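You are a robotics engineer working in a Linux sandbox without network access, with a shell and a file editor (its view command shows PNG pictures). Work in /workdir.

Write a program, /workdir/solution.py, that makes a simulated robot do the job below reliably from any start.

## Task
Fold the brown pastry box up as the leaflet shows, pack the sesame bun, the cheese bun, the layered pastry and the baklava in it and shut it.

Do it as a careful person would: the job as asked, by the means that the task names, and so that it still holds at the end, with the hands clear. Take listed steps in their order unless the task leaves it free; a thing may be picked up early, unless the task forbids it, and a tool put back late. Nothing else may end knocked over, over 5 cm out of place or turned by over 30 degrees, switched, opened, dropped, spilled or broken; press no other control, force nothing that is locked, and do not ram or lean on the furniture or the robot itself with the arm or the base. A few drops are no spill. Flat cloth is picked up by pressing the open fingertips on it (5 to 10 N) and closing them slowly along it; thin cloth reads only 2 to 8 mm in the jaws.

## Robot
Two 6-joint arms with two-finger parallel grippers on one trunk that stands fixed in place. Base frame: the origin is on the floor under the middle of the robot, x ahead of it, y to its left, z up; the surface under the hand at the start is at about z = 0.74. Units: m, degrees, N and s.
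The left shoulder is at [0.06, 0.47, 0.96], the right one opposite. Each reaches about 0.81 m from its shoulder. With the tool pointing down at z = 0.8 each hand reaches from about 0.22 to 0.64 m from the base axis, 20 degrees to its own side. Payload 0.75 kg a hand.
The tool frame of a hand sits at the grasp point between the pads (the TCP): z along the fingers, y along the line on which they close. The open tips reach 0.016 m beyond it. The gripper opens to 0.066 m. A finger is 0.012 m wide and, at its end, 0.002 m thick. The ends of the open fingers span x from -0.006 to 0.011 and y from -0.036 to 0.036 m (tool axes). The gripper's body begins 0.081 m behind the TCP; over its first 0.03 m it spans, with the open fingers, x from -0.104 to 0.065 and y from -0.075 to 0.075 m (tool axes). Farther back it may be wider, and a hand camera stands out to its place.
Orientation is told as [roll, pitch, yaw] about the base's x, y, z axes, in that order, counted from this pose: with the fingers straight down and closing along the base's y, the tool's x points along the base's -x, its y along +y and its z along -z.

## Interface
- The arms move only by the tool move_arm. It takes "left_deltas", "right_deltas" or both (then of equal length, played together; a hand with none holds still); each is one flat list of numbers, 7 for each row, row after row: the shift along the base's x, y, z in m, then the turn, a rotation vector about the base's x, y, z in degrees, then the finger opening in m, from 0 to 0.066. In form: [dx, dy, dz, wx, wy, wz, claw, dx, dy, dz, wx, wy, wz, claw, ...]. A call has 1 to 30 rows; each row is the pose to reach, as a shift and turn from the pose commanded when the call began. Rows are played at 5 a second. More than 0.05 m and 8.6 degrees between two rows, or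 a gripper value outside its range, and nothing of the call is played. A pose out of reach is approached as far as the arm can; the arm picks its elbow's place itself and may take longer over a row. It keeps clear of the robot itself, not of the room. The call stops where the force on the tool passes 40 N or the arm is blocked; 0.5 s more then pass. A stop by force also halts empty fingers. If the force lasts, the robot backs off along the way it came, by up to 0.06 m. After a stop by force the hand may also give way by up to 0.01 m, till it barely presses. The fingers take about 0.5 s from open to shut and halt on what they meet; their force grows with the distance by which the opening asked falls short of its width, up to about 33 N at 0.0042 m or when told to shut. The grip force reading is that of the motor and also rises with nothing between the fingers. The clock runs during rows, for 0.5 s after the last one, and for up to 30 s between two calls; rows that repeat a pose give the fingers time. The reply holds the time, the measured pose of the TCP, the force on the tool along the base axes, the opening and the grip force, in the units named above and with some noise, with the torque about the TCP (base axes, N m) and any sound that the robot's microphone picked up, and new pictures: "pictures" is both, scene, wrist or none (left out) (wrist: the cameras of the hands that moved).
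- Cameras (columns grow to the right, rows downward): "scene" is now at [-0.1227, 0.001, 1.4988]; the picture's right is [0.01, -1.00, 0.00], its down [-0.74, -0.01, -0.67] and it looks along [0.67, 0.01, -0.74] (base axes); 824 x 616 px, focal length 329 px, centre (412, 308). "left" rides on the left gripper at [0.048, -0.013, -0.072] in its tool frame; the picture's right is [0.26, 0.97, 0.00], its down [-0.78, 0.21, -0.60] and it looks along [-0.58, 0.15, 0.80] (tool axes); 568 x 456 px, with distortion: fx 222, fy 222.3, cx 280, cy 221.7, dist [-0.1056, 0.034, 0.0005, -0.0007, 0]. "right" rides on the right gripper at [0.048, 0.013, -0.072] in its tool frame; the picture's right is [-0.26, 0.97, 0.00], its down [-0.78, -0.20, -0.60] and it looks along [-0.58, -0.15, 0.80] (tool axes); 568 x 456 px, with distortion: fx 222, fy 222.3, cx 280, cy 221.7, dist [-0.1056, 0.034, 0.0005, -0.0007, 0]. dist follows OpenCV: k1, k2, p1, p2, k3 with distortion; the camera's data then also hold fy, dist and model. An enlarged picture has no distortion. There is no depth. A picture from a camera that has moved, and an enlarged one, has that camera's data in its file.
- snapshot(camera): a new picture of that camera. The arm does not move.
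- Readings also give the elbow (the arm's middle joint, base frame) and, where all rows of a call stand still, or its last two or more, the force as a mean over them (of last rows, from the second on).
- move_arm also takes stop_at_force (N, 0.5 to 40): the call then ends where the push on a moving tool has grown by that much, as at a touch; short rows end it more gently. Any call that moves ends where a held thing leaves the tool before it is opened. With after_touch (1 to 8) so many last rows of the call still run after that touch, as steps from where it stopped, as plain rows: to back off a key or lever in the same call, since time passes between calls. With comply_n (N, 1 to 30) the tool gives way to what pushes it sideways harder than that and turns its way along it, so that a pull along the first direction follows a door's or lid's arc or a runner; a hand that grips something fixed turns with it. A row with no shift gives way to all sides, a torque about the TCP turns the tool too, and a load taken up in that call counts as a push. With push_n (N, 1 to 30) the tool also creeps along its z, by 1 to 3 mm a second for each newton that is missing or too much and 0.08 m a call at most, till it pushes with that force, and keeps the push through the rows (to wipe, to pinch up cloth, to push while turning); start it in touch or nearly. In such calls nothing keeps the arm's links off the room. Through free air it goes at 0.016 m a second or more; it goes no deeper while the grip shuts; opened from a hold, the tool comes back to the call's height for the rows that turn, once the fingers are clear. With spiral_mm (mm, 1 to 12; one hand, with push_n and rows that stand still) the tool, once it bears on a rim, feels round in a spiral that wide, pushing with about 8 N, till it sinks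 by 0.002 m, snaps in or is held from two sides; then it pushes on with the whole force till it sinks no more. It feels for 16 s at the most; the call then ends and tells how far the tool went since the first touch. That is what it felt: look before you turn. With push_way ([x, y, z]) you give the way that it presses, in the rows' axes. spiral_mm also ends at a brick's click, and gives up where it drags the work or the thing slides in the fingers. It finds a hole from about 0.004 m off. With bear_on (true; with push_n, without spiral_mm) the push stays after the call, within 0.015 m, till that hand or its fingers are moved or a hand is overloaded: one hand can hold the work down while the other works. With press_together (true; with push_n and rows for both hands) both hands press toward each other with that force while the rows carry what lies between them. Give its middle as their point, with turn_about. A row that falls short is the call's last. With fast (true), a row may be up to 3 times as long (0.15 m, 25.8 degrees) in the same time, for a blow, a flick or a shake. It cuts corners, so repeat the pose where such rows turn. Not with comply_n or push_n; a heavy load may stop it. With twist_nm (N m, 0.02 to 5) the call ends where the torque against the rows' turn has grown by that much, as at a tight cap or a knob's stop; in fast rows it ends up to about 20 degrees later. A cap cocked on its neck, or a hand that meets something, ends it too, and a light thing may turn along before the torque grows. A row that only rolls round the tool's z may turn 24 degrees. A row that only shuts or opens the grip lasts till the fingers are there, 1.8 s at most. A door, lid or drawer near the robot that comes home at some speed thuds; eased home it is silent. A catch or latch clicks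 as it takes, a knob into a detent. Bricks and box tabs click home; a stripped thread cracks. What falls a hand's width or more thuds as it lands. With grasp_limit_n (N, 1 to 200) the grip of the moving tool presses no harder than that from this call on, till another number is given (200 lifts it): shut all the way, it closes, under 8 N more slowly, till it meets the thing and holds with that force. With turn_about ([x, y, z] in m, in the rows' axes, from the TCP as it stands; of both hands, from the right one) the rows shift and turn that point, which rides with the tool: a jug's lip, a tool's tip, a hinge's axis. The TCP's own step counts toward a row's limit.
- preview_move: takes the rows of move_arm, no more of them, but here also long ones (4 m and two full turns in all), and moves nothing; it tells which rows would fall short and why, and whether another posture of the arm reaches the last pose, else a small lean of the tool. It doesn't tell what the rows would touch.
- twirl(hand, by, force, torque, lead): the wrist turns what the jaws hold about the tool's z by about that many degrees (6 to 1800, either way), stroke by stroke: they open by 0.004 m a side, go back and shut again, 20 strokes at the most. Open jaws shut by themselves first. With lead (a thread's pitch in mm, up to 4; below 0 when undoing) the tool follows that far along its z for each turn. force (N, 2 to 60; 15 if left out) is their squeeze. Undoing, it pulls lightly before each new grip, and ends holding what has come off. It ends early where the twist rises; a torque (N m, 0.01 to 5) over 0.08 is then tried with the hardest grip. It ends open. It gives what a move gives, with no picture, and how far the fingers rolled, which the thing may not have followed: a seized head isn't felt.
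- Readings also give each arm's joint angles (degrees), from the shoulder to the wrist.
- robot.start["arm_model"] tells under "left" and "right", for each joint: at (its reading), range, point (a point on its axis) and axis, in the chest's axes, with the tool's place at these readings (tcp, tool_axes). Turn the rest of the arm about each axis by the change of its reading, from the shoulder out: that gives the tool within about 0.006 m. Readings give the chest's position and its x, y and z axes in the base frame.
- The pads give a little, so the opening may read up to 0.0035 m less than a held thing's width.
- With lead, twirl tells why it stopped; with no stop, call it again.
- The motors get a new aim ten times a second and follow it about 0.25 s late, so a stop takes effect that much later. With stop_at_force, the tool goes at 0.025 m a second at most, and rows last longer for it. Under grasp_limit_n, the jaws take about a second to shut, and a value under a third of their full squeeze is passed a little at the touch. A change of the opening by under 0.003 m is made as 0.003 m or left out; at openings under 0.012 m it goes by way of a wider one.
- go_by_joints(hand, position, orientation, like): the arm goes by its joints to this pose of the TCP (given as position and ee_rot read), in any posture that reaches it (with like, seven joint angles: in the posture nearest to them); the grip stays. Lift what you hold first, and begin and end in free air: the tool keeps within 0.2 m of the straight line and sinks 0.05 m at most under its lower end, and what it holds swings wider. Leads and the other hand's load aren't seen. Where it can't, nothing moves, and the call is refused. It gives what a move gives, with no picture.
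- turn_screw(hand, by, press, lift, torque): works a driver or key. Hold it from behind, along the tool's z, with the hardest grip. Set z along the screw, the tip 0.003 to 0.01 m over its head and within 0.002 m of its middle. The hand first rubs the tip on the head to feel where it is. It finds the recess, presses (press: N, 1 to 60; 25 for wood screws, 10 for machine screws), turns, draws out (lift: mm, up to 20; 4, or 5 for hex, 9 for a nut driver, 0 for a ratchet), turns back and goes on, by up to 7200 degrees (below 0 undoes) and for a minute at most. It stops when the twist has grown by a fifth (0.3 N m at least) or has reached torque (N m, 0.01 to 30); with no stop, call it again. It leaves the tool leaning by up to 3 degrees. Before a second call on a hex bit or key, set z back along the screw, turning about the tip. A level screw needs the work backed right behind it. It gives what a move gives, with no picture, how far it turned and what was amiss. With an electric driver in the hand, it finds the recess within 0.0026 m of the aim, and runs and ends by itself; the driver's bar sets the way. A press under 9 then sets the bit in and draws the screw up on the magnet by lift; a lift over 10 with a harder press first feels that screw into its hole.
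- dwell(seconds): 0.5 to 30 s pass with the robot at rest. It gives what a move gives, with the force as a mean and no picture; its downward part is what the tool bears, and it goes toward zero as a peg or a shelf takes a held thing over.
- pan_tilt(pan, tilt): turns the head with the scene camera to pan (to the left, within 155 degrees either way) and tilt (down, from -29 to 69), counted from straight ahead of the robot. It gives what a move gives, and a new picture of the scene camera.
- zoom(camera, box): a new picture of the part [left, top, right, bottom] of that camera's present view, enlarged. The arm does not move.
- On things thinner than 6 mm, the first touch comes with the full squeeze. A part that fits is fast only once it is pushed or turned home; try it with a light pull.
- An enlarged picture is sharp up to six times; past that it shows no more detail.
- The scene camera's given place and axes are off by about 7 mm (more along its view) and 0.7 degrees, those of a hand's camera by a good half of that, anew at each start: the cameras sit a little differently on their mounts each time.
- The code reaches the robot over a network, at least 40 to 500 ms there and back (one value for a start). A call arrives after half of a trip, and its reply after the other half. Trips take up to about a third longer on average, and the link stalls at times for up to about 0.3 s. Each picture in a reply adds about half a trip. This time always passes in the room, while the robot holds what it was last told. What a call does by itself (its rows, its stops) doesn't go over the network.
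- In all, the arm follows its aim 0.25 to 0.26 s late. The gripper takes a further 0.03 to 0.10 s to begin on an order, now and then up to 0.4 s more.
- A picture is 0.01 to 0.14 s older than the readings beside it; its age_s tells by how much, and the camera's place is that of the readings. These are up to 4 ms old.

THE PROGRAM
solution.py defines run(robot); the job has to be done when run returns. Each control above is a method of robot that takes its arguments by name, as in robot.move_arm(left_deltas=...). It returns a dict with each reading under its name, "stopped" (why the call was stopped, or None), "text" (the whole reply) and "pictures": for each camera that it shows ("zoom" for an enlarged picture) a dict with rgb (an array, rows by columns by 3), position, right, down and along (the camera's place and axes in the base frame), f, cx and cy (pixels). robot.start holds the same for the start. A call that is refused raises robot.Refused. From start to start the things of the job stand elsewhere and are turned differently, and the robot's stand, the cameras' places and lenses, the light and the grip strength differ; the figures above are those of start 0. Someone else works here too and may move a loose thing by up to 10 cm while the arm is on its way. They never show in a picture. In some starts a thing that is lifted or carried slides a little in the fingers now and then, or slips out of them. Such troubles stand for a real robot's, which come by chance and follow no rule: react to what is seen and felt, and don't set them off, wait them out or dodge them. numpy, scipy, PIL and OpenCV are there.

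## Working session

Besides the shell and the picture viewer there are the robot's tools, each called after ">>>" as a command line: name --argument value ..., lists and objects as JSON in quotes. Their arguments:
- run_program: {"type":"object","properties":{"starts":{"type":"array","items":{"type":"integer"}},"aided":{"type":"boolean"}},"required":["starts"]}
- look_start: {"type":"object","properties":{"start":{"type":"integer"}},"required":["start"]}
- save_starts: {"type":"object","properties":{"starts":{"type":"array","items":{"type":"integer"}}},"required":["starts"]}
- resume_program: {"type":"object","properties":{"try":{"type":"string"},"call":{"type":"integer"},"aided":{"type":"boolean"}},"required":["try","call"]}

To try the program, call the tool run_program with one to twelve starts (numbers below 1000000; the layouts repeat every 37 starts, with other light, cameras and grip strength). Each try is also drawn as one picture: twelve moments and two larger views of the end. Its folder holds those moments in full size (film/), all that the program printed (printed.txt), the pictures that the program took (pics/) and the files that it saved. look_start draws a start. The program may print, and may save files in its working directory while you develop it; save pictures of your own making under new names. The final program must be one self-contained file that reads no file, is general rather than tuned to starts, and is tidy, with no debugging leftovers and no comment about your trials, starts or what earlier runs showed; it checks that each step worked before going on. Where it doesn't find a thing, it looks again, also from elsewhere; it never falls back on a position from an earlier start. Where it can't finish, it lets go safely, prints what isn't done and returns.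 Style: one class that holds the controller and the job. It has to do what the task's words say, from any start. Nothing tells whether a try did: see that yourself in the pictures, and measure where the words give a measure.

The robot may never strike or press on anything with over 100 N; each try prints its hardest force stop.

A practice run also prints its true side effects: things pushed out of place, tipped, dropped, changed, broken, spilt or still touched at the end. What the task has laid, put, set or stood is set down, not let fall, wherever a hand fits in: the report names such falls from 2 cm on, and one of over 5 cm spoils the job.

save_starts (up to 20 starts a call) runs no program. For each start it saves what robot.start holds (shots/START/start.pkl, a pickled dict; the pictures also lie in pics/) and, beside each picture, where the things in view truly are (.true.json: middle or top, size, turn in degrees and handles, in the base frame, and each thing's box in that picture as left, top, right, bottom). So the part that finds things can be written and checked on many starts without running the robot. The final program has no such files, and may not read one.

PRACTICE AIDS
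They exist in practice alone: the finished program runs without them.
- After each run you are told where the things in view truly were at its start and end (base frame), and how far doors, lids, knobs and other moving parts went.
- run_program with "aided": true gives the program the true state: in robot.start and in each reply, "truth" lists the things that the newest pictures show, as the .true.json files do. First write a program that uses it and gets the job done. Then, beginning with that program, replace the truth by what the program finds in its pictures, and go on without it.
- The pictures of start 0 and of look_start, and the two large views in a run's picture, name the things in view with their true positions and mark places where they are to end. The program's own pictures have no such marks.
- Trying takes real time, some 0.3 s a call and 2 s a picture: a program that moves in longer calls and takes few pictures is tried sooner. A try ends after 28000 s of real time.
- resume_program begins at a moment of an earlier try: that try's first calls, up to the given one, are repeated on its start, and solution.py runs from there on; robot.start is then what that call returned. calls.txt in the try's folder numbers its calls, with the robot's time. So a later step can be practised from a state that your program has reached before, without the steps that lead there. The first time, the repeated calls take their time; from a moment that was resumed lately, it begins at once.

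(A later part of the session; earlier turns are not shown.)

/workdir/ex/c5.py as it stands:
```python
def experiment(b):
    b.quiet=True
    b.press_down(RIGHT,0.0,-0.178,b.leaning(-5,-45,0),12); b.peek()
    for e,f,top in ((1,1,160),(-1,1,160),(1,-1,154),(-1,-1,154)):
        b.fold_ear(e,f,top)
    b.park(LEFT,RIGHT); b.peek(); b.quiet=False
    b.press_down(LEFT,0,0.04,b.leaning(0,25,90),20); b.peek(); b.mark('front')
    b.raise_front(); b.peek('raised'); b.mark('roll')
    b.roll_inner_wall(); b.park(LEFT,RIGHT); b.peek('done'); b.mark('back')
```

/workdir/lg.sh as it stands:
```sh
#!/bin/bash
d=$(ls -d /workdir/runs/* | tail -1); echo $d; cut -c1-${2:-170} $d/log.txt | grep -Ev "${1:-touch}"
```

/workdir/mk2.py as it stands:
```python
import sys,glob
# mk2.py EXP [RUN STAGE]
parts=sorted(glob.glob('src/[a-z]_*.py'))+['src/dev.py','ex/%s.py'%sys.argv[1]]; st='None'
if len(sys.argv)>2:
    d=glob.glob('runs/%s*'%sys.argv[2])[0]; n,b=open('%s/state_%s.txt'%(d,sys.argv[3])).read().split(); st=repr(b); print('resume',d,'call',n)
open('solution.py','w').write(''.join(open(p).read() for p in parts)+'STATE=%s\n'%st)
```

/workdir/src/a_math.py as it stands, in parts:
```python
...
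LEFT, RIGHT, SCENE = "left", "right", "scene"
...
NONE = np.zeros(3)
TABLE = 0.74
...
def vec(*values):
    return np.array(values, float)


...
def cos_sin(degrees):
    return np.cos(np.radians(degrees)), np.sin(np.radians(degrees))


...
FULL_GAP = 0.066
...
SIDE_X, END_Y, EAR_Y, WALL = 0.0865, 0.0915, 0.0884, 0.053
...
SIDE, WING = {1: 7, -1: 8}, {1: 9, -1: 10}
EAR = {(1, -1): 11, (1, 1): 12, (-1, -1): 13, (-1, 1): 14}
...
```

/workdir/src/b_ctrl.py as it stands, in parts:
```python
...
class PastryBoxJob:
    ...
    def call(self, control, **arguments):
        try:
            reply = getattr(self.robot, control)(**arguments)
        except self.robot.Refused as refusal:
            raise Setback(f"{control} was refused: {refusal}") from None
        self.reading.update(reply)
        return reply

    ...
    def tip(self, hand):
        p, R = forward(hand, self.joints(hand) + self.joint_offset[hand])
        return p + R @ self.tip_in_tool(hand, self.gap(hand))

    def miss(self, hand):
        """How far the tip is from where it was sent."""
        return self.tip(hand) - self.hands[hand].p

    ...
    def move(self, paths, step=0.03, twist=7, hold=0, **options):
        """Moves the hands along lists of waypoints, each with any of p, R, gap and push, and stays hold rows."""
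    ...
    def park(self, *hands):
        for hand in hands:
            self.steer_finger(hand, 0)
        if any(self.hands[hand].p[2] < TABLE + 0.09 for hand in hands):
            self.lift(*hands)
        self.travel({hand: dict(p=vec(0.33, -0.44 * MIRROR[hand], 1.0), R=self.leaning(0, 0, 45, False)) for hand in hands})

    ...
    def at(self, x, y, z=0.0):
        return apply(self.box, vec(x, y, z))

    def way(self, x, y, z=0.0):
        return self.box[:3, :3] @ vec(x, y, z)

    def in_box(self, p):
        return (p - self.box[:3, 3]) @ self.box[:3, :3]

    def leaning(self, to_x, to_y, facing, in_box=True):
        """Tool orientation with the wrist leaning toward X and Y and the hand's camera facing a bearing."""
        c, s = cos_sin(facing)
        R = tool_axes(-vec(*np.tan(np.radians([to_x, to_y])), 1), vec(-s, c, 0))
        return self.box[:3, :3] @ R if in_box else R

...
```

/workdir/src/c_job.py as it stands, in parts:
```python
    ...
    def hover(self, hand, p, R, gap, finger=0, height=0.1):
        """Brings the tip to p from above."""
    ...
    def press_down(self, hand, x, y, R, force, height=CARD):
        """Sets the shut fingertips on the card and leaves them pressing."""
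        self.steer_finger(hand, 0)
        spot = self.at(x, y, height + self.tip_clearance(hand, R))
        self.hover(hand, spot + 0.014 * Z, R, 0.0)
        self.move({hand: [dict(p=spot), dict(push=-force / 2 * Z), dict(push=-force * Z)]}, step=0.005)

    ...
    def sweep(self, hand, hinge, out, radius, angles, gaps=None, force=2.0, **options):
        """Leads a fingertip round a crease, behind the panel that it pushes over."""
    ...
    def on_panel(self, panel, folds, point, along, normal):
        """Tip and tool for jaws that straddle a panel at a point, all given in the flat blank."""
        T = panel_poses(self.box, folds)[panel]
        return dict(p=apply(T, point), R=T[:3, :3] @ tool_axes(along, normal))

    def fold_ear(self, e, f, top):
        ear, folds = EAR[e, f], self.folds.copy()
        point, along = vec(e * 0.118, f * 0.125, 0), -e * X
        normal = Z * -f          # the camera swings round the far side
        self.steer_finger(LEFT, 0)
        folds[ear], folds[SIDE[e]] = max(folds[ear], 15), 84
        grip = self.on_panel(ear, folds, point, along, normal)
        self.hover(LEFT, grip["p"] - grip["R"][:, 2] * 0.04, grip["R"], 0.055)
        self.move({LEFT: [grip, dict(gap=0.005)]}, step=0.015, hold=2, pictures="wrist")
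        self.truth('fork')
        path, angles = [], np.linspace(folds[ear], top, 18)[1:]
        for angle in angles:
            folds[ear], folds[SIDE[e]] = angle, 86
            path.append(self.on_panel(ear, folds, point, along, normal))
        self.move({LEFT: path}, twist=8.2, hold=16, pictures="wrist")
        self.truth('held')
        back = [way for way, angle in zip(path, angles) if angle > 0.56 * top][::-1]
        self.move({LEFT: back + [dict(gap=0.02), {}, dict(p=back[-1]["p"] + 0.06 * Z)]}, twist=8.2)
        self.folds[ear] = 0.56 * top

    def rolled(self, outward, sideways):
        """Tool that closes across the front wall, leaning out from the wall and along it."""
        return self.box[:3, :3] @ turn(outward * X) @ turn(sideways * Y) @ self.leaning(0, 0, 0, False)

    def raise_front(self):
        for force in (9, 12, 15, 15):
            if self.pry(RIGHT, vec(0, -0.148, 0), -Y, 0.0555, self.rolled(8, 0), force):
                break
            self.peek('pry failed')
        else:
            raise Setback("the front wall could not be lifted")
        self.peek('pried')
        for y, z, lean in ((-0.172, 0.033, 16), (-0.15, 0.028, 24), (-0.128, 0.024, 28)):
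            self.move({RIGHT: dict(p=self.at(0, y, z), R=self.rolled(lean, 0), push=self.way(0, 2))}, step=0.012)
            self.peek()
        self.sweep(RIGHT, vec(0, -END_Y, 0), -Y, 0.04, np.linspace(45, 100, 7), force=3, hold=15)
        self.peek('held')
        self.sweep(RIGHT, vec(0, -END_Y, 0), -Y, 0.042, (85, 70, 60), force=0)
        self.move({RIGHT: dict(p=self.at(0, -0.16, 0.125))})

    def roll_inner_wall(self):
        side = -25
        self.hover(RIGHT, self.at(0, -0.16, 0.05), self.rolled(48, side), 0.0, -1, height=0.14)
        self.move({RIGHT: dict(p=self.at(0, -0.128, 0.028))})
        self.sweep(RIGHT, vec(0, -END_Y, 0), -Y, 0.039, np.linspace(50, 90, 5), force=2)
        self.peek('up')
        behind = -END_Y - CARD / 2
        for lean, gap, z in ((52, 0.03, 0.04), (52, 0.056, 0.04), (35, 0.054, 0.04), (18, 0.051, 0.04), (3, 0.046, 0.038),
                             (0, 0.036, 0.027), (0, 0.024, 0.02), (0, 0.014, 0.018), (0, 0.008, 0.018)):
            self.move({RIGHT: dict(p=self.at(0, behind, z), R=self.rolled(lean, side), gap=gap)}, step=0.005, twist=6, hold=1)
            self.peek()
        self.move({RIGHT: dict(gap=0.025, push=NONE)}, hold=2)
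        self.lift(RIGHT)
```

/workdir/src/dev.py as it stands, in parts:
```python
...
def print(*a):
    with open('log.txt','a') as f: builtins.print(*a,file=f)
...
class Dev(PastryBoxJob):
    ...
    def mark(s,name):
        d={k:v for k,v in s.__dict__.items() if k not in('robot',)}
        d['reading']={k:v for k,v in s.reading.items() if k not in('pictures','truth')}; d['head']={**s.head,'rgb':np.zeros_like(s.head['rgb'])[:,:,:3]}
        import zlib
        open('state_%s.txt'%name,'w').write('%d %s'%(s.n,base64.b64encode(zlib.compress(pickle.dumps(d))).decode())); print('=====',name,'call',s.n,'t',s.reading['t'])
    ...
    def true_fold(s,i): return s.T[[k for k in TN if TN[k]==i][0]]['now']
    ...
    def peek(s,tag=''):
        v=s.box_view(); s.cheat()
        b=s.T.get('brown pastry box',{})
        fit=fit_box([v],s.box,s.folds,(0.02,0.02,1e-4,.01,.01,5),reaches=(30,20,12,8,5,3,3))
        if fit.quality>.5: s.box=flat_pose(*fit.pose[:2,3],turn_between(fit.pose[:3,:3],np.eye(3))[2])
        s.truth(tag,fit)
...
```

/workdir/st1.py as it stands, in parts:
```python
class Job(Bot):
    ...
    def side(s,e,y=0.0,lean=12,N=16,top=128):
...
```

View /workdir/m.png

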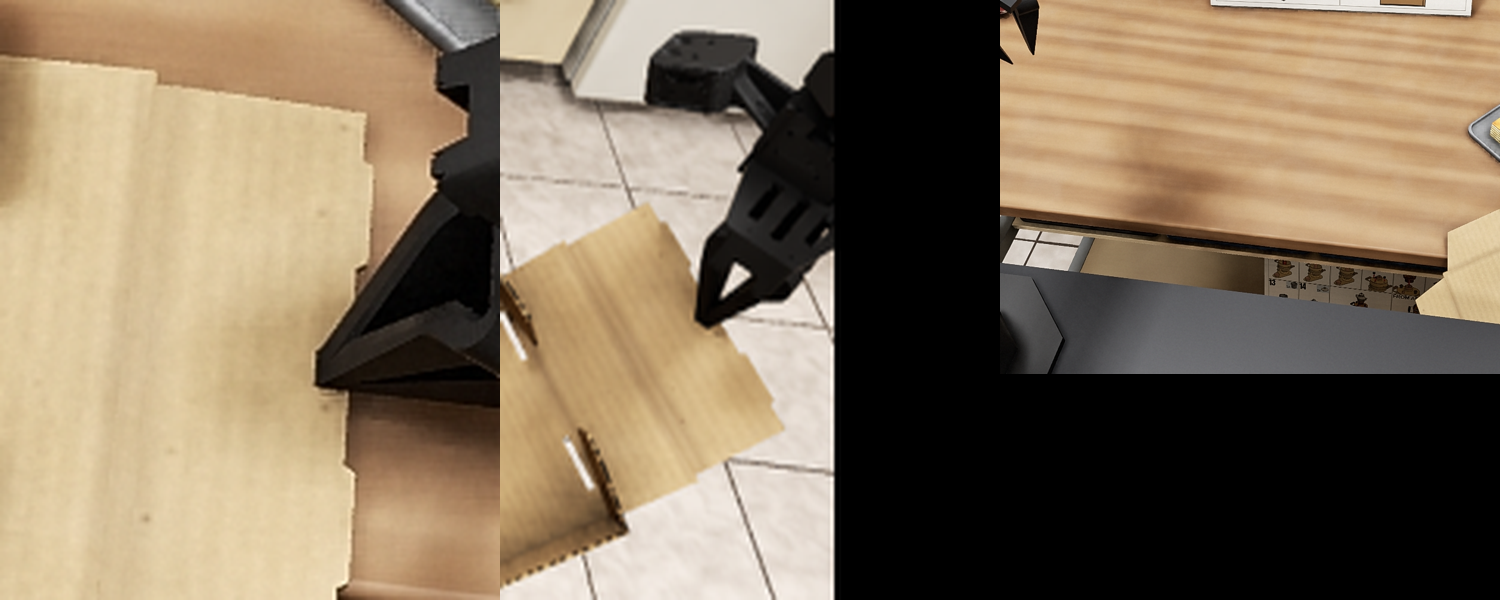

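View /workdir/runs/028_start7/film.png

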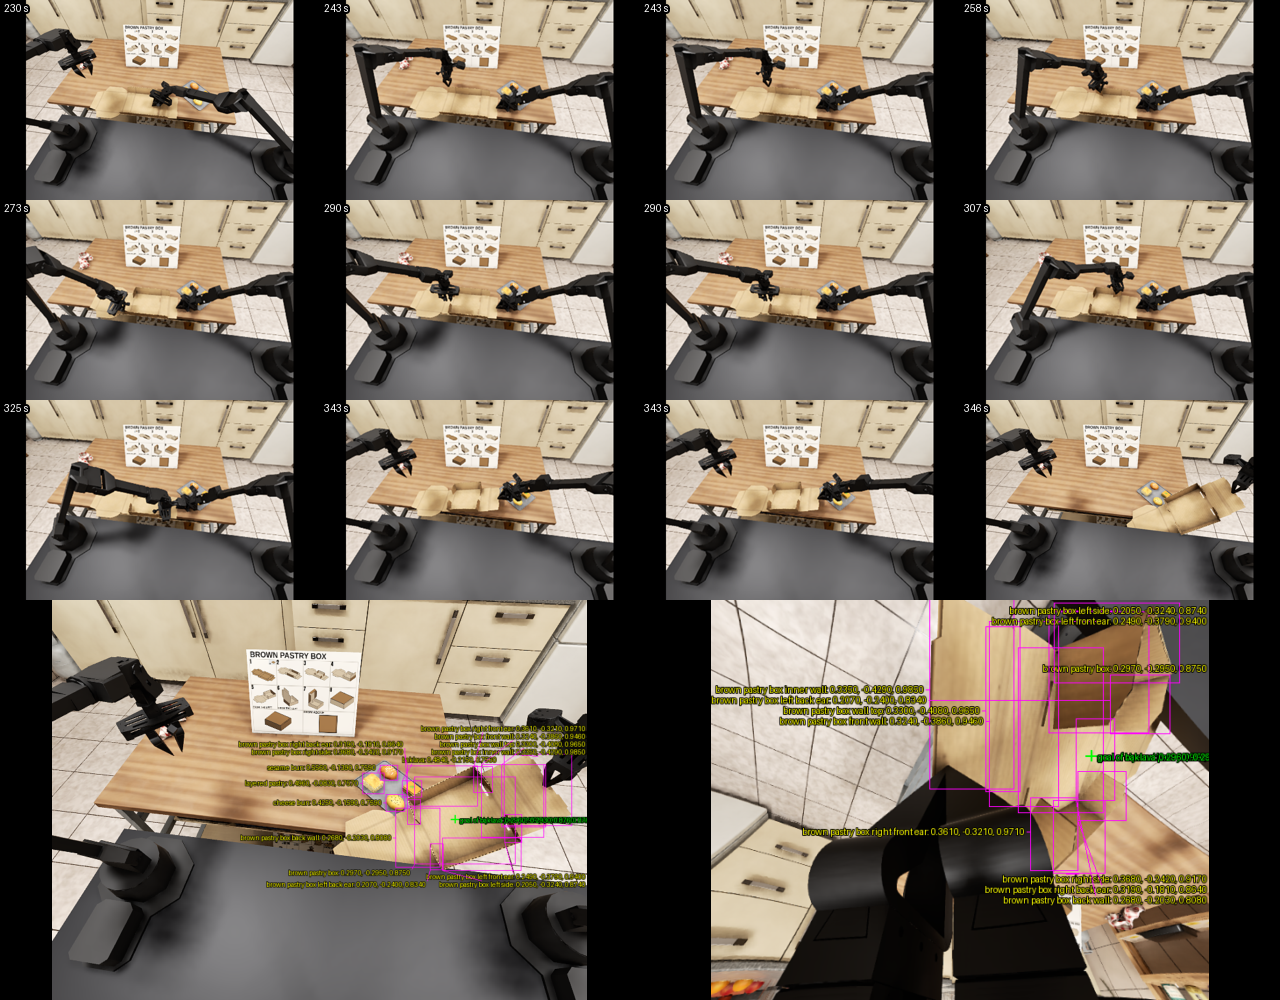

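```bash
cd /workdir && cat > ex/c6.py <<'E'
def experiment(b):
    b.quiet=True
    b.park(RIGHT)
    b.press_down(LEFT,0,0.04,b.leaning(0,25,90),15); b.peek()
    for name,lean,facing,F,T,y in (('a',-45,0,12,2,-.178),('b',-45,0,12,25,-.178),('c',-30,0,12,25,-.178),('d',-45,70,12,25,-.178),('e',-45,0,5,25,-.178),('f',-10,0,12,25,-.178),('g',-45,0,12,25,-.12),('h',-45,0,20,25,-.07)):
        b.press_down(RIGHT,0,y,b.leaning(-5,lean,facing),F); z0=b.tip(RIGHT)[2]
        b.call('dwell',seconds=T); z1=b.tip(RIGHT)[2]; b.peek('pressed')
        p=b.hands[RIGHT].p
        b.move({RIGHT:[dict(push=NONE),dict(p=p+0.012*Z)]},step=0.005,hold=2); print(name,lean,facing,F,T,y,'z',round((z0-TABLE)*1e3,1),round((z1-TABLE)*1e3,1),'miss',b.miss(RIGHT)*1e3); b.peek('lifted')
        b.move({RIGHT:dict(p=p+0.012*Z-b.hands[RIGHT].R[:,2]*0.05,gap=0.02)}); b.peek('away')
    b.park(LEFT,RIGHT)
E
python3 mk2.py c6 026 ears
```

```text
resume runs/026_start7 call 91
```

>>> resume_program --try "runs/026_start7" --call 91 --aided true

```text
start 7: the program ran to its end; ended at 260 s after 15 calls; force stops 1, the hardest at 45 N; side effects: pastry box is still touched; pastry box inner is still touched; picture: runs/030_start7/film.png
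truly, at the start (base frame, m): brown pastry box middle [0.502, 0.209, 0.741], turned 5.0 degrees; sesame bun middle [0.556, -0.139, 0.759], turned 137.0 degrees; brown pastry box inside top [0.502, 0.211, 0.743], turned 5.0 degrees; cheese bun middle [0.425, -0.159, 0.759], turned 137.0 degrees; layered pastry middle [0.496, -0.083, 0.757], turned 137.0 degrees; baklava middle [0.484, -0.215, 0.756], turned 137.0 degrees; brown pastry box left front ear middle [0.401, 0.082, 0.741], turned to -0.0 degrees (shut 90.0, open 0.0); brown pastry box left side middle [0.39, 0.199, 0.741], turned to 0.0 degrees (shut 90.0, open 0.0); brown pastry box front wall middle [0.514, 0.092, 0.741], turned to -0.0 degrees (shut 90.0, open 0.0); brown pastry box wall top middle [0.517, 0.062, 0.741], turned to -0.0 degrees (shut 90.0, open 0.0); brown pastry box inner wall middle [0.519, 0.033, 0.741], turned to -0.0 degrees (shut 90.0, open 0.0); brown pastry box left back ear middle [0.379, 0.316, 0.741], turned to 0.0 degrees (shut 90.0, open 0.0); pastry pan middle [0.49, -0.149, 0.744], turned 137.0 degrees; brown pastry box back wall middle [0.491, 0.327, 0.741], turned to -0.0 degrees (shut 90.0, open 0.0); brown pastry box right front ear middle [0.626, 0.103, 0.741], turned to -0.0 degrees (shut 90.0, open 0.0); brown pastry box right side middle [0.615, 0.22, 0.741], turned to 0.0 degrees (shut 90.0, open 0.0)
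truly, at the end (base frame, m): brown pastry box middle [0.356, 0.135, 0.767], turned -3.0 degrees; sesame bun middle [0.556, -0.139, 0.759], turned 137.0 degrees; brown pastry box inside top [0.356, 0.137, 0.769], turned -3.0 degrees; cheese bun middle [0.425, -0.159, 0.759], turned 137.0 degrees; layered pastry middle [0.496, -0.083, 0.757], turned 137.0 degrees; baklava middle [0.484, -0.215, 0.756], turned 137.0 degrees; brown pastry box inner wall middle [0.346, -0.037, 0.808], turned to 0.7 degrees (shut 90.0, open 0.0); brown pastry box wall top middle [0.348, -0.009, 0.799], turned to 3.7 degrees (shut 90.0, open 0.0); brown pastry box back wall middle [0.362, 0.251, 0.745], turned to 3.1 degrees (shut 90.0, open 0.0); brown pastry box front wall middle [0.349, 0.02, 0.792], turned to 2.0 degrees (shut 90.0, open 0.0); brown pastry box left back ear middle [0.262, 0.26, 0.766], turned to 1.3 degrees (shut 90.0, open 0.0); brown pastry box left side middle [0.255, 0.145, 0.789], turned to 56.3 degrees (shut 90.0, open 0.0); brown pastry box left front ear middle [0.249, 0.03, 0.813], turned to 1.1 degrees (shut 90.0, open 0.0); brown pastry box right back ear middle [0.463, 0.249, 0.766], turned to 1.4 degrees (shut 90.0, open 0.0); brown pastry box right front ear middle [0.45, 0.019, 0.813], turned to 1.1 degrees (shut 90.0, open 0.0); brown pastry box right side middle [0.457, 0.134, 0.789], turned to 56.4 degrees (shut 90.0, open 0.0)
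truly, parts that move: brown pastry box left front ear turns from 90 (shut) to 0 (open) degrees: -0 at the start, -0 to 1.3 on the way, 1.1 at the end; brown pastry box left side turns from 90 (shut) to 0 (open) degrees: 0 at the start, 0 to 74.3 on the way, 56.3 at the end; brown pastry box front wall turns from 90 (shut) to 0 (open) degrees: -0 at the start, -0 to 2.1 on the way, 2 at the end; brown pastry box wall top turns from 90 (shut) to 0 (open) degrees: -0 at the start, -0 to 8.7 on the way, 3.7 at the end; brown pastry box inner wall turns from 90 (shut) to 0 (open) degrees: -0 at the start, -0 to 6.1 on the way, 0.7 at the end; brown pastry box left back ear turns from 90 (shut) to 0 (open) degrees: 0 at the start, 0 to 1.6 on the way, 1.3 at the end; brown pastry box back wall turns from 90 (shut) to 0 (open) degrees: -0 at the start, -0 to 3.3 on the way, 3.1 at the end; brown pastry box right front ear turns from 90 (shut) to 0 (open) degrees: -0 at the start, -0 to 1.3 on the way, 1.1 at the end
```

```bash
cd /workdir && ./lg.sh '^shot|hover|press_down|drag|fork|pry.* l B' 190 | sed 's/est-true.* q / q /'
```

```text
/workdir/runs/030_start7
  >  [96] true [0.362, 0.173, 0.741] 1.0 tilt 0  q 0.86 S+=75 S-=74
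  > pressed [101] true [0.362, 0.173, 0.741] 1.0 tilt 0  q 0.88 S+=75 S-=74
a -45 0 12 2 -0.178 z 5.2 5.1 miss [-2.8  2.6 -1.6]
  > lifted [103] true [0.361, 0.172, 0.742] 0.0 tilt 0  q 0.93 fw=2 top=9 in=6 S+=75 S-=74
  > away [105] true [0.352, 0.142, 0.754] -3.0 tilt 6  q 0.51 fw=2 top=7 in=4 bw=3 S+=67 S-=67
STOPPED stopped in row 3 (left hand): the force on the tool passed its limit at 45 N (the readings are from after the stop); the commanded pose is now the measured one []
Traceback (most recent call last):
  File "solution.py", line 934, in run
    try: experiment(b)
         ~~~~~~~~~~^^^
  File "solution.py", line 941, in experiment
    self.lift(hand, height=height)
    ~~~~~~~~~^^^^^^^^^^^^^^^^^^^^^
  File "solution.py", line 557, in lift
    self.move({hand: [dict(push=NONE), dict(p=self.raised(hand, height), gap=max(self.hands[hand].gap, 0.012))]
    ~~~~~~~~~^^^^^^^^^^^^^^^^^^^^^^^^^^^^^^^^^^^^^^^^^^^^^^^^^^^^^^^^^^^^^^^^^^^^^^^^^^^^^^^^^^^^^^^^^^^^^^^^^^
  File "solution.py", line 898, in move
    try: return super().move(paths,**kw)
                ~~~~~~~~~~~~^^^^^^^^^^^^
  File "solution.py", line 490, in move
    reply = self.play([dict(zip(rows, poses)) for poses in zip(*(poses for poses, _ in planned.values()))], **options)
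  File "solution.py", line 523, in play
    raise Setback(f"the arm was stopped: {reply['stopped']}")
<run_path>.Setback: the arm was stopped: stopped in row 3 (left hand): the force on the tool passed its limit at 45 N (the readings are from after the stop); the commanded pose is now the me
```

```bash
cd /workdir && cat > ex/c6.py <<'E'
def experiment(b):
    b.quiet=True
    b.park(RIGHT)
    b.press_down(LEFT,0,0.06,b.leaning(0,25,90),15); b.peek()
    for name,lean,facing,F,T,y in (('f',-10,0,12,3,-.178),('f',-10,0,22,3,-.178),('c',-25,0,12,3,-.178),('d',-45,70,12,3,-.178),('d',-45,70,22,3,-.178),('h',-35,0,22,3,-.06),('h',-47,0,22,3,-.06),('c',-35,0,12,3,-.178),('e',-45,0,5,3,-.178),('g',-45,0,12,3,-.12)):
        b.press_down(RIGHT,0,y,b.leaning(-5,lean,facing),F); z0=b.tip(RIGHT)[2]
        b.call('dwell',seconds=T); z1=b.tip(RIGHT)[2]
        p=b.hands[RIGHT].p
        b.move({RIGHT:[dict(push=NONE),dict(p=p+0.012*Z)]},step=0.005,hold=2); print(name,lean,facing,F,T,y,'z',round((z0-TABLE)*1e3,1),round((z1-TABLE)*1e3,1),'miss',b.miss(RIGHT)*1e3); b.peek('lifted')
        if b.true_fold(TOP)+b.true_fold(FRONT)>3 or b.miss(RIGHT)[2]<-0.005: break
    b.call('snapshot',camera='right')
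E
python3 mk2.py c6 026 ears
```

```text
resume runs/026_start7 call 91
```

>>> resume_program --try "runs/026_start7" --call 91 --aided true

```text
start 7: the program ran to its end; ended at 341 s after 54 calls; force stops 0; side effects: pastry box is still touched; picture: runs/031_start7/film.png
truly, at the start (base frame, m): brown pastry box middle [0.502, 0.209, 0.741], turned 5.0 degrees; sesame bun middle [0.556, -0.139, 0.759], turned 137.0 degrees; brown pastry box inside top [0.502, 0.211, 0.743], turned 5.0 degrees; cheese bun middle [0.425, -0.159, 0.759], turned 137.0 degrees; layered pastry middle [0.496, -0.083, 0.757], turned 137.0 degrees; baklava middle [0.484, -0.215, 0.756], turned 137.0 degrees; brown pastry box left front ear middle [0.401, 0.082, 0.741], turned to -0.0 degrees (shut 90.0, open 0.0); brown pastry box left side middle [0.39, 0.199, 0.741], turned to 0.0 degrees (shut 90.0, open 0.0); brown pastry box front wall middle [0.514, 0.092, 0.741], turned to -0.0 degrees (shut 90.0, open 0.0); brown pastry box wall top middle [0.517, 0.062, 0.741], turned to -0.0 degrees (shut 90.0, open 0.0); brown pastry box inner wall middle [0.519, 0.033, 0.741], turned to -0.0 degrees (shut 90.0, open 0.0); brown pastry box left back ear middle [0.379, 0.316, 0.741], turned to 0.0 degrees (shut 90.0, open 0.0); pastry pan middle [0.49, -0.149, 0.744], turned 137.0 degrees; brown pastry box back wall middle [0.491, 0.327, 0.741], turned to -0.0 degrees (shut 90.0, open 0.0); brown pastry box right front ear middle [0.626, 0.103, 0.741], turned to -0.0 degrees (shut 90.0, open 0.0); brown pastry box right side middle [0.615, 0.22, 0.741], turned to 0.0 degrees (shut 90.0, open 0.0)
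truly, at the end (base frame, m): brown pastry box middle [0.362, 0.171, 0.745], turned 0.0 degrees; sesame bun middle [0.556, -0.139, 0.759], turned 137.0 degrees; brown pastry box inside top [0.362, 0.173, 0.747], turned 0.0 degrees; cheese bun middle [0.425, -0.159, 0.759], turned 137.0 degrees; layered pastry middle [0.496, -0.083, 0.757], turned 137.0 degrees; brown pastry box front wall middle [0.361, 0.053, 0.75], turned to 0.0 degrees (shut 90.0, open 0.0); brown pastry box back wall middle [0.363, 0.289, 0.741], turned to 2.4 degrees (shut 90.0, open 0.0); brown pastry box wall top middle [0.361, 0.023, 0.752], turned to -0.1 degrees (shut 90.0, open 0.0); brown pastry box left back ear middle [0.269, 0.29, 0.766], turned to 0.0 degrees (shut 90.0, open 0.0); brown pastry box left front ear middle [0.267, 0.055, 0.776], turned to 0.0 degrees (shut 90.0, open 0.0); brown pastry box right front ear middle [0.455, 0.054, 0.776], turned to 0.0 degrees (shut 90.0, open 0.0); brown pastry box inner wall middle [0.361, -0.006, 0.753], turned to 0.1 degrees (shut 90.0, open 0.0); brown pastry box right back ear middle [0.457, 0.289, 0.766], turned to 0.1 degrees (shut 90.0, open 0.0); brown pastry box left side middle [0.268, 0.173, 0.771], turned to 73.6 degrees (shut 90.0, open 0.0); brown pastry box right side middle [0.456, 0.171, 0.771], turned to 73.9 degrees (shut 90.0, open 0.0); brown pastry box lid middle [0.364, 0.402, 0.741], turned to -0.0 degrees (shut 90.0, open 0.0)
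truly, parts that move: brown pastry box left front ear turns from 90 (shut) to 0 (open) degrees: -0 at the start, -0 to -0 on the way, 0 at the end; brown pastry box left side turns from 90 (shut) to 0 (open) degrees: 0 at the start, 0 to 74.3 on the way, 73.6 at the end; brown pastry box front wall turns from 90 (shut) to 0 (open) degrees: -0 at the start, -0 to 0.1 on the way, 0 at the end; brown pastry box wall top turns from 90 (shut) to 0 (open) degrees: -0 at the start, -0.1 to -0 on the way, -0.1 at the end; brown pastry box inner wall turns from 90 (shut) to 0 (open) degrees: -0 at the start, -0 to 0.1 on the way, 0.1 at the end; brown pastry box left back ear turns from 90 (shut) to 0 (open) degrees: 0 at the start, 0 to 0 on the way, 0 at the end; brown pastry box back wall turns from 90 (shut) to 0 (open) degrees: -0 at the start, -0 to 2.4 on the way, 2.4 at the end; brown pastry box right front ear turns from 90 (shut) to 0 (open) degrees: -0 at the start, -0 to -0 on the way, 0 at the end
```

```bash
cd /workdir && ./lg.sh '^shot|hover|press_down|drag|fork|pry.* l B' 190 | sed 's/est-true.* q / q /'
```

```text
/workdir/runs/031_start7
  >  [96] true [0.362, 0.173, 0.741] 1.0 tilt 0  q 0.86 S+=75 S-=74
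f -10 0 12 3 -0.178 z 5.5 5.5 miss [-2.7  0.1  0.1]
  > lifted [102] true [0.362, 0.173, 0.741] 1.0 tilt 0  q 0.87 S+=75 S-=74
f -10 0 22 3 -0.178 z 5.5 5.4 miss [-2.7 -1.6 -1.3]
  > lifted [109] true [0.362, 0.173, 0.741] 1.0 tilt 0  q 0.87 S+=75 S-=74
c -25 0 12 3 -0.178 z 5.4 5.4 miss [ 1.  -0.2  1.2]
  > lifted [116] true [0.363, 0.173, 0.741] 1.0 tilt 0  q 0.87 S+=75 S-=74
d -45 70 12 3 -0.178 z 9.1 9.1 miss [2.6 0.6 2.6]
  > lifted [123] true [0.363, 0.172, 0.741] 0.0 tilt 0  q 0.88 S+=75 S-=74
d -45 70 22 3 -0.178 z 8.5 8.5 miss [2.6 3.  1.6]
  > lifted [130] true [0.363, 0.172, 0.741] 0.0 tilt 0  q 0.87 S+=75 S-=74
h -35 0 22 3 -0.06 z 4.7 4.6 miss [1.4 3.5 5.6]
  > lifted [137] true [0.363, 0.172, 0.741] 0.0 tilt 0  q 0.88 S+=75 S-=74
h -47 0 22 3 -0.06 z 4.3 4.2 miss [-1.9 -1.2 -6.2]
  > lifted [144] true [0.362, 0.171, 0.745] 0.0 tilt 2  q 0.57 bw=2 S+=74 S-=74
```

```bash
cd /workdir
python3 - <<'E'
p='src/c_job.py'; s=open(p).read()
a=s.index("    def fold_ear"); b=s.index("    def rolled")
s=s[:a]+'''    def fork_on_ear(self, e, f, angle):
        """Jaws that straddle an ear from above; the hand's camera swings round the far side."""
        folds = self.folds.copy()
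        folds[EAR[e, f]], folds[SIDE[e]] = angle, 86
        c, s = cos_sin(np.interp(angle, (60, 100), (24, 0)) if e == f == -1 else 0)
        return self.on_panel(EAR[e, f], folds, vec(e * 0.118, f * 0.125, 0), vec(-e * c, f * s, 0), -f * Z)

    def fold_ear(self, e, f, top):
        start = max(self.folds[EAR[e, f]], 15)
        grip = self.fork_on_ear(e, f, start)
        self.hover(LEFT, grip["p"] + 0.04 * Z, grip["R"], 0.055)
        self.move({LEFT: [grip, dict(gap=0.005)]}, step=0.015, hold=2)
        self.move({LEFT: [self.fork_on_ear(e, f, angle) for angle in np.linspace(start, top, 19)[1:]]}, twist=8.2, hold=16)
        back = [self.fork_on_ear(e, f, angle) for angle in np.linspace(top, 0.56 * top, 10)[1:]]
        self.move({LEFT: back + [dict(gap=0.02), {}, dict(p=back[-1]["p"] + 0.07 * Z)]}, twist=8.2)
        self.folds[EAR[e, f]] = 0.56 * top

'''+s[b:]
open(p,'w').write(s)
E
sed -i 's/b.press_down(RIGHT,0.0,-0.178,b.leaning(-5,-45,0),12)/b.press_down(RIGHT,0.03,-0.185,b.leaning(0,-30,0),12)/' ex/c5.py; python3 mk2.py c5 026 ears
```

```text
resume runs/026_start7 call 91
```

>>> resume_program --try "runs/026_start7" --call 91 --aided true

```text
start 7: the program ran to its end; ended at 376 s after 64 calls; force stops 0; side effects: pastry box is still touched; picture: runs/032_start7/film.png
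truly, at the start (base frame, m): brown pastry box middle [0.502, 0.209, 0.741], turned 5.0 degrees; sesame bun middle [0.556, -0.139, 0.759], turned 137.0 degrees; brown pastry box inside top [0.502, 0.211, 0.743], turned 5.0 degrees; cheese bun middle [0.425, -0.159, 0.759], turned 137.0 degrees; layered pastry middle [0.496, -0.083, 0.757], turned 137.0 degrees; baklava middle [0.484, -0.215, 0.756], turned 137.0 degrees; brown pastry box left front ear middle [0.401, 0.082, 0.741], turned to -0.0 degrees (shut 90.0, open 0.0); brown pastry box left side middle [0.39, 0.199, 0.741], turned to 0.0 degrees (shut 90.0, open 0.0); brown pastry box front wall middle [0.514, 0.092, 0.741], turned to -0.0 degrees (shut 90.0, open 0.0); brown pastry box wall top middle [0.517, 0.062, 0.741], turned to -0.0 degrees (shut 90.0, open 0.0); brown pastry box inner wall middle [0.519, 0.033, 0.741], turned to -0.0 degrees (shut 90.0, open 0.0); brown pastry box left back ear middle [0.379, 0.316, 0.741], turned to 0.0 degrees (shut 90.0, open 0.0); pastry pan middle [0.49, -0.149, 0.744], turned 137.0 degrees; brown pastry box back wall middle [0.491, 0.327, 0.741], turned to -0.0 degrees (shut 90.0, open 0.0); brown pastry box right front ear middle [0.626, 0.103, 0.741], turned to -0.0 degrees (shut 90.0, open 0.0); brown pastry box right side middle [0.615, 0.22, 0.741], turned to 0.0 degrees (shut 90.0, open 0.0)
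truly, at the end (base frame, m): brown pastry box middle [0.371, 0.177, 0.741], turned 0.0 degrees; sesame bun middle [0.556, -0.139, 0.759], turned 137.0 degrees; brown pastry box inside top [0.371, 0.179, 0.743], turned 0.0 degrees; cheese bun middle [0.425, -0.159, 0.759], turned 137.0 degrees; layered pastry middle [0.496, -0.083, 0.757], turned 137.0 degrees; baklava middle [0.484, -0.215, 0.756], turned 137.0 degrees; brown pastry box inner wall middle [0.371, 0.009, 0.779], turned to 6.0 degrees (shut 90.0, open 0.0); brown pastry box back wall middle [0.371, 0.295, 0.741], turned to 0.0 degrees (shut 90.0, open 0.0); brown pastry box left back ear middle [0.306, 0.265, 0.775], turned to 91.1 degrees (shut 90.0, open 0.0); brown pastry box right back ear middle [0.444, 0.266, 0.779], turned to 88.2 degrees (shut 90.0, open 0.0); brown pastry box wall top middle [0.371, 0.033, 0.762], turned to 9.9 degrees (shut 90.0, open 0.0); brown pastry box left side middle [0.278, 0.177, 0.767], turned to 74.9 degrees (shut 90.0, open 0.0); brown pastry box front wall middle [0.371, 0.06, 0.751], turned to 20.2 degrees (shut 90.0, open 0.0); brown pastry box right side middle [0.47, 0.177, 0.765], turned to 62.2 degrees (shut 90.0, open 0.0); brown pastry box right front ear middle [0.449, 0.071, 0.776], turned to 53.1 degrees (shut 90.0, open 0.0); brown pastry box left front ear middle [0.305, 0.084, 0.775], turned to 79.8 degrees (shut 90.0, open 0.0)
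truly, parts that move: brown pastry box left front ear turns from 90 (shut) to 0 (open) degrees: -0 at the start, -0 to 148.2 on the way, 79.8 at the end; brown pastry box left side turns from 90 (shut) to 0 (open) degrees: 0 at the start, 0 to 80.7 on the way, 74.9 at the end; brown pastry box front wall turns from 90 (shut) to 0 (open) degrees: -0 at the start, -1.5 to 43.5 on the way, 20.2 at the end; brown pastry box wall top turns from 90 (shut) to 0 (open) degrees: -0 at the start, -0.1 to 22.2 on the way, 9.9 at the end; brown pastry box inner wall turns from 90 (shut) to 0 (open) degrees: -0 at the start, -0 to 14.5 on the way, 6 at the end; brown pastry box left back ear turns from 90 (shut) to 0 (open) degrees: 0 at the start, 0 to 158.5 on the way, 91.1 at the end; brown pastry box back wall turns from 90 (shut) to 0 (open) degrees: -0 at the start, -0.5 to 0.1 on the way, 0 at the end; brown pastry box right front ear turns from 90 (shut) to 0 (open) degrees: -0 at the start, -0 to 94.3 on the way, 53.1 at the end
```

```bash
cd /workdir && ./lg.sh '^shot|hover|press_down|drag|fork|pry.* l B' 190| sed 's/est-true.* q / q /'
```

```text
/workdir/runs/032_start7
  >  [95] true [0.361, 0.174, 0.742] 1.0 tilt 0  q 0.88 S+=75 S-=74
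STOPPED stopped in row 5 (left hand): the held thing left the tool; the commanded pose is now the measured one []
  >  [123] true [0.369, 0.175, 0.742] -1.0 tilt 0  q 0.87 S+=75 S-=75 E+f=53 E+b=88 E-f=80 E-b=91
  >  [127] true [0.369, 0.175, 0.741] -1.0 tilt 0  q 0.91 S+=75 S-=75 E+f=53 E+b=88 E-f=80 E-b=91
===== front call 127 t 330.6
[130] pry:768 r B [   1.8 -202.7    2.3] err [1.8 0.8 2. ] F [ -2.  -14.9   2.1] g 66.0 q [57 53 65  2 54 55]
[131] pry:778 r B [  -3.9 -169.4   54.7] err [-5.7 20.3 16.7] F [-3.1 -7.2  0.4] g 66.0 q [59 51 58  2 60 56]
[132] pry:781 r B [   7.4 -208.7   60.6] err [ 7.4  6.8 10.3] F [ 3.3  6.  -1. ] g 66.0 q [56 46 67  1 58 55]
  > pry failed [134] true [0.371, 0.177, 0.741] 0.0 tilt 0  q 0.91 top=7 in=3 S+=75 S-=75 E+f=53 E+b=88 E-f=80 E-b=91
[137] pry:768 r B [  -0.2 -199.6    3.1] err [-0.2  3.9  2.8] F [ -3.7 -19.1   3.2] g 66.0 q [57 53 64  2 54 54]
[138] pry:778 r B [  -7.1 -168.5   51. ] err [-7.  18.1 12.2] F [-4.8 -9.4  0.4] g 66.0 q [59 53 55  2 62 56]
[139] pry:781 r B [   5.5 -208.    60.2] err [ 5.5  7.5 10. ] F [ 4.3  7.3 -1.6] g 66.0 q [56 46 66  2 59 53]
  > pry failed [141] true [0.371, 0.177, 0.741] 0.0 tilt 0  q 0.92 fw=6 top=9 in=6 S+=75 S-=75 E+f=53 E+b=88 E-f=80 E-b=91
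[144] pry:768 r B [ -10.5 -178.2   10.7] err [-10.5  25.3  10.5] F [-1.9 -7.9  1.2] g 66.0 q [59 54 61  2 54 54]
[145] pry:778 r B [ -21.5 -144.9   56.6] err [-10.9  20.3  10.2] F [-5.2 -8.6  0. ] g 66.0 q [62 56 47  1 66 58]
[146] pry:781 r B [   6.2 -208.8   60.5] err [ 6.2  6.7 10.3] F [ 3.4  6.5 -1. ] g 66.0 q [56 47 65  1 59 53]
  > pry failed [148] true [0.371, 0.177, 0.741] 0.0 tilt 0  q 0.85 fw=18 top=10 in=6 S+=63 S-=75 E+f=53 E+b=88 E-f=80 E-b=91
[151] pry:768 r B [ -13.7 -176.3    8.1] err [-13.7  27.2   7.8] F [-0.1 -6.7  0.9] g 66.0 q [59 53 63  3 53 54]
[152] pry:778 r B [ -24.9 -141.7   54. ] err [-11.3  21.7  10.2] F [-5.6 -9.9  0.2] g 66.0 q [62 56 47  1 65 59]
[153] pry:781 r B [   7.4 -207.7   60.3] err [ 7.4  7.8 10. ] F [ 3.9  6.3 -1.7] g 66.0 q [56 46 65  1 58 53]
  > pry failed [155] true [0.371, 0.177, 0.741] 0.0 tilt 0  q 0.85 fw=20 top=10 in=6 S+=62 S-=75 E+f=53 E+b=88 E-f=80 E-b=91
Traceback (most recent call last):
  File "solution.py", line 931, in run
    try: experiment(b)
         ~~~~~~~~~~^^^
  File "solution.py", line 940, in experiment
    b.raise_front(); b.peek('raised'); b.mark('roll')
    ~~~~~~~~~~~~~^^
  File "solution.py", line 842, in raise_front
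    raise Setback("the front wall could not be lifted")
<run_path>.Setback: the front wall could not be lifted
```

```bash
cd /workdir && python3 - <<'E'
p='src/c_job.py'; s=open(p).read()
a=s.index("    def raise_front"); b=s.index("    def roll_inner_wall")
s=s[:a]+'''    def raise_front(self):
        self.hover(RIGHT, self.at(0, -0.2135, 0.015), self.rolled(8, 0), FULL_GAP, -1, height=0.075)
        self.move({RIGHT: [dict(p=self.at(0, -0.2135, 0.001)), dict(push=-5 * Z), dict(p=self.at(0, -0.2035, 0.001)),
                           dict(push=self.way(0, 4, -5)), dict(push=self.way(0, 8, -4))]}, step=0.005)
        y0 = self.in_box(self.tip(RIGHT))[1]
        path = [dict(p=self.at(0, y0 + y, z), R=self.rolled(lean, 0), push=self.way(0, force))
                for y, z, lean, force in ((0, 0.003, 8, 8), (0.001, 0.009, 8, 8), (0.002, 0.015, 8, 7), (0.004, 0.021, 8, 5),
                                          (0.008, 0.027, 9, 4), (0.016, 0.031, 11, 3), (0.032, 0.031, 16, 2),
                                          (0.053, 0.027, 22, 2), (0.075, 0.024, 28, 2))]
        self.move({RIGHT: path}, step=0.012)
        self.peek('pried')
        self.sweep(RIGHT, vec(0, -END_Y, 0), -Y, 0.04, np.linspace(45, 100, 7), force=3, hold=15)
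        self.peek('held')
        self.sweep(RIGHT, vec(0, -END_Y, 0), -Y, 0.042, (85, 70, 60), force=0)
        self.move({RIGHT: dict(p=self.at(0, -0.175, 0.125))})

'''+s[b:]
open(p,'w').write(s)
E
cat > ex/c5.py <<'E'
def experiment(b):
    b.quiet=True
    b.press_down(RIGHT,0.03,-0.185,b.leaning(0,-30,0),20); b.peek()
    for e,f,top in ((1,1,160),(-1,1,160),(1,-1,154),(-1,-1,154)):
        b.fold_ear(e,f,top); b.peek('ear')
    b.park(LEFT,RIGHT); b.peek(); b.quiet=False
    b.press_down(LEFT,0,0.04,b.leaning(0,25,90),20); b.peek(); b.mark('front')
    for k in range(3):
        b.raise_front(); b.peek('raised')
        if b.folds[FRONT]>45: break
    b.mark('roll')
    b.roll_inner_wall(); b.park(LEFT,RIGHT); b.peek('done'); b.mark('back')
E
python3 mk2.py c5 026 ears
```

```text
resume runs/026_start7 call 91
```

>>> resume_program --try "runs/026_start7" --call 91 --aided true

```text
start 7: the program ran to its end; ended at 343 s after 43 calls; force stops 1, the hardest at 44 N; side effects: none; picture: runs/033_start7/film.png
truly, at the start (base frame, m): brown pastry box middle [0.502, 0.209, 0.741], turned 5.0 degrees; sesame bun middle [0.556, -0.139, 0.759], turned 137.0 degrees; brown pastry box inside top [0.502, 0.211, 0.743], turned 5.0 degrees; cheese bun middle [0.425, -0.159, 0.759], turned 137.0 degrees; layered pastry middle [0.496, -0.083, 0.757], turned 137.0 degrees; baklava middle [0.484, -0.215, 0.756], turned 137.0 degrees; brown pastry box left front ear middle [0.401, 0.082, 0.741], turned to -0.0 degrees (shut 90.0, open 0.0); brown pastry box left side middle [0.39, 0.199, 0.741], turned to 0.0 degrees (shut 90.0, open 0.0); brown pastry box front wall middle [0.514, 0.092, 0.741], turned to -0.0 degrees (shut 90.0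, open 0.0); brown pastry box wall top middle [0.517, 0.062, 0.741], turned to -0.0 degrees (shut 90.0, open 0.0); brown pastry box inner wall middle [0.519, 0.033, 0.741], turned to -0.0 degrees (shut 90.0, open 0.0); brown pastry box left back ear middle [0.379, 0.316, 0.741], turned to 0.0 degrees (shut 90.0, open 0.0); pastry pan middle [0.49, -0.149, 0.744], turned 137.0 degrees; brown pastry box back wall middle [0.491, 0.327, 0.741], turned to -0.0 degrees (shut 90.0, open 0.0); brown pastry box right front ear middle [0.626, 0.103, 0.741], turned to -0.0 degrees (shut 90.0, open 0.0); brown pastry box right side middle [0.615, 0.22, 0.741], turned to 0.0 degrees (shut 90.0, open 0.0)
truly, at the end (base frame, m): brown pastry box middle [0.378, 0.185, 0.741], turned 6.0 degrees; sesame bun middle [0.556, -0.139, 0.759], turned 137.0 degrees; brown pastry box inside top [0.378, 0.187, 0.743], turned 6.0 degrees; cheese bun middle [0.425, -0.159, 0.759], turned 137.0 degrees; layered pastry middle [0.496, -0.083, 0.757], turned 137.0 degrees; baklava middle [0.484, -0.215, 0.756], turned 137.0 degrees; brown pastry box inner wall middle [0.397, 0.009, 0.744], turned to 3.7 degrees (shut 90.0, open 0.0); brown pastry box wall top middle [0.394, 0.038, 0.742], turned to 0.2 degrees (shut 90.0, open 0.0); brown pastry box front wall middle [0.391, 0.068, 0.742], turned to 0.5 degrees (shut 90.0, open 0.0); brown pastry box back wall middle [0.365, 0.303, 0.742], turned to 0.0 degrees (shut 90.0, open 0.0); brown pastry box left back ear middle [0.304, 0.266, 0.775], turned to 91.2 degrees (shut 90.0, open 0.0); brown pastry box right back ear middle [0.433, 0.281, 0.775], turned to 88.0 degrees (shut 90.0, open 0.0); brown pastry box left side middle [0.285, 0.176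, 0.767], turned to 74.3 degrees (shut 90.0, open 0.0); brown pastry box left front ear middle [0.322, 0.088, 0.775], turned to 84.6 degrees (shut 90.0, open 0.0); brown pastry box right front ear middle [0.461, 0.086, 0.773], turned to 48.6 degrees (shut 90.0, open 0.0); brown pastry box right side middle [0.471, 0.195, 0.767], turned to 75.2 degrees (shut 90.0, open 0.0)
truly, parts that move: brown pastry box left front ear turns from 90 (shut) to 0 (open) degrees: -0 at the start, -0 to 147.8 on the way, 84.6 at the end; brown pastry box left side turns from 90 (shut) to 0 (open) degrees: 0 at the start, 0 to 83.5 on the way, 74.3 at the end; brown pastry box front wall turns from 90 (shut) to 0 (open) degrees: -0 at the start, -1.6 to 2.1 on the way, 0.5 at the end; brown pastry box wall top turns from 90 (shut) to 0 (open) degrees: -0 at the start, -0.2 to 0.6 on the way, 0.2 at the end; brown pastry box inner wall turns from 90 (shut) to 0 (open) degrees: -0 at the start, -0 to 3.7 on the way, 3.7 at the end; brown pastry box left back ear turns from 90 (shut) to 0 (open) degrees: 0 at the start, 0 to 158.5 on the way, 91.2 at the end; brown pastry box back wall turns from 90 (shut) to 0 (open) degrees: -0 at the start, -0.7 to 0.4 on the way, 0 at the end; brown pastry box right front ear turns from 90 (shut) to 0 (open) degrees: -0 at the start, -0 to 86.7 on the way, 48.6 at the end
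```

```bash
cd /workdir && ./lg.sh '^shot|hover|press_down|drag|fork|pry.* l B' 190| sed 's/est-true.* q / q /'
```

```text
/workdir/runs/033_start7
  >  [95] true [0.361, 0.174, 0.742] 1.0 tilt 0  q 0.90 S+=75 S-=74
  > ear [102] true [0.361, 0.174, 0.742] 1.0 tilt 0  q 0.87 S+=75 S-=74 E+b=88
  > ear [109] true [0.365, 0.176, 0.742] 0.0 tilt 0  q 0.76 S+=75? S-=75 E+b=88 E-b=92
  > ear [116] true [0.365, 0.176, 0.742] 0.0 tilt 0  q 0.84 S+=75 S-=75 E+f=49 E+b=88 E-b=91
  > ear [123] true [0.365, 0.176, 0.742] 0.0 tilt 0  q 0.84 S+=75 S-=74 E+f=49 E+b=88 E-f=85 E-b=91
  >  [126] true [0.365, 0.173, 0.742] 0.0 tilt 0  q 0.86 S+=75 S-=74 E+f=49 E+b=88 E-f=85 E-b=91
  >  [130] true [0.365, 0.172, 0.741] 0.0 tilt 0  q 0.88 S+=75 S-=74 E+f=49 E+b=88 E-f=85 E-b=91
===== front call 130 t 332.2
[133] raise_front:838 r B [  -0.1 -203.1    2.7] err [-0.1  0.4  1.7] F [ -3.5 -13.8   7.7] g 66.0 q [57 52 67  1 54 55]
STOPPED stopped in row 11 (left hand): the force on the tool passed its limit at 44 N (the readings are from after the stop); the commanded pose is now the measured one []
[134] raise_front:845 r B [  21.6 -187.6   25.4] err [0. 0. 0.] F [ 0.7  0.3 -1.6] g 66.0 q [54 49 67  9 49 49]
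Traceback (most recent call last):
  File "solution.py", line 931, in run
    try: experiment(b)
         ~~~~~~~~~~^^^
  File "solution.py", line 941, in experiment
    b.raise_front(); b.peek('raised')
    ~~~~~~~~~~~~~^^
  File "solution.py", line 845, in raise_front
    self.move({RIGHT: path}, step=0.012)
    ~~~~~~~~~^^^^^^^^^^^^^^^^^^^^^^^^^^^
  File "solution.py", line 895, in move
    try: return super().move(paths,**kw)
                ~~~~~~~~~~~~^^^^^^^^^^^^
  File "solution.py", line 490, in move
    reply = self.play([dict(zip(rows, poses)) for poses in zip(*(poses for poses, _ in planned.values()))], **options)
  File "solution.py", line 523, in play
    raise Setback(f"the arm was stopped: {reply['stopped']}")
<run_path>.Setback: the arm was stopped: stopped in row 11 (left hand): the force on the tool passed its limit at 44 N (the readings are from after the stop); the commanded pose is now the m
```

```bash
cd /workdir && tail -5 runs/033_start7/calls.txt; ls runs/033_start7/film; python3 - <<'E'
from PIL import Image
import glob
fs=sorted(glob.glob('runs/033_start7/film/*'))
W=Image.new('RGB',(1600,900))
for k,f in enumerate(fs[4:]):
    a=Image.open(f); W.paste(a.crop((200,110,440,290)).resize((400,300),Image.LANCZOS),(k%4*400,k//4*300))
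zs=sorted(glob.glob('runs/033_start7/pics/*zoom.png'))
for k,f in enumerate(zs[-4:]): W.paste(Image.open(f).resize((400,300),Image.LANCZOS),(k*400,600))
W.save('m.png')
E
```

```text
130 332.5 s zoom
131 336.4 s move_arm
132 337.7 s move_arm
133 340.1 s move_arm
134 343.1 s move_arm
00_230s.png
01_243s.png
02_243s.png
03_258s.png
04_274s.png
05_274s.png
06_293s.png
07_293s.png
08_313s.png
09_330s.png
10_330s.png
11_343s.png
```

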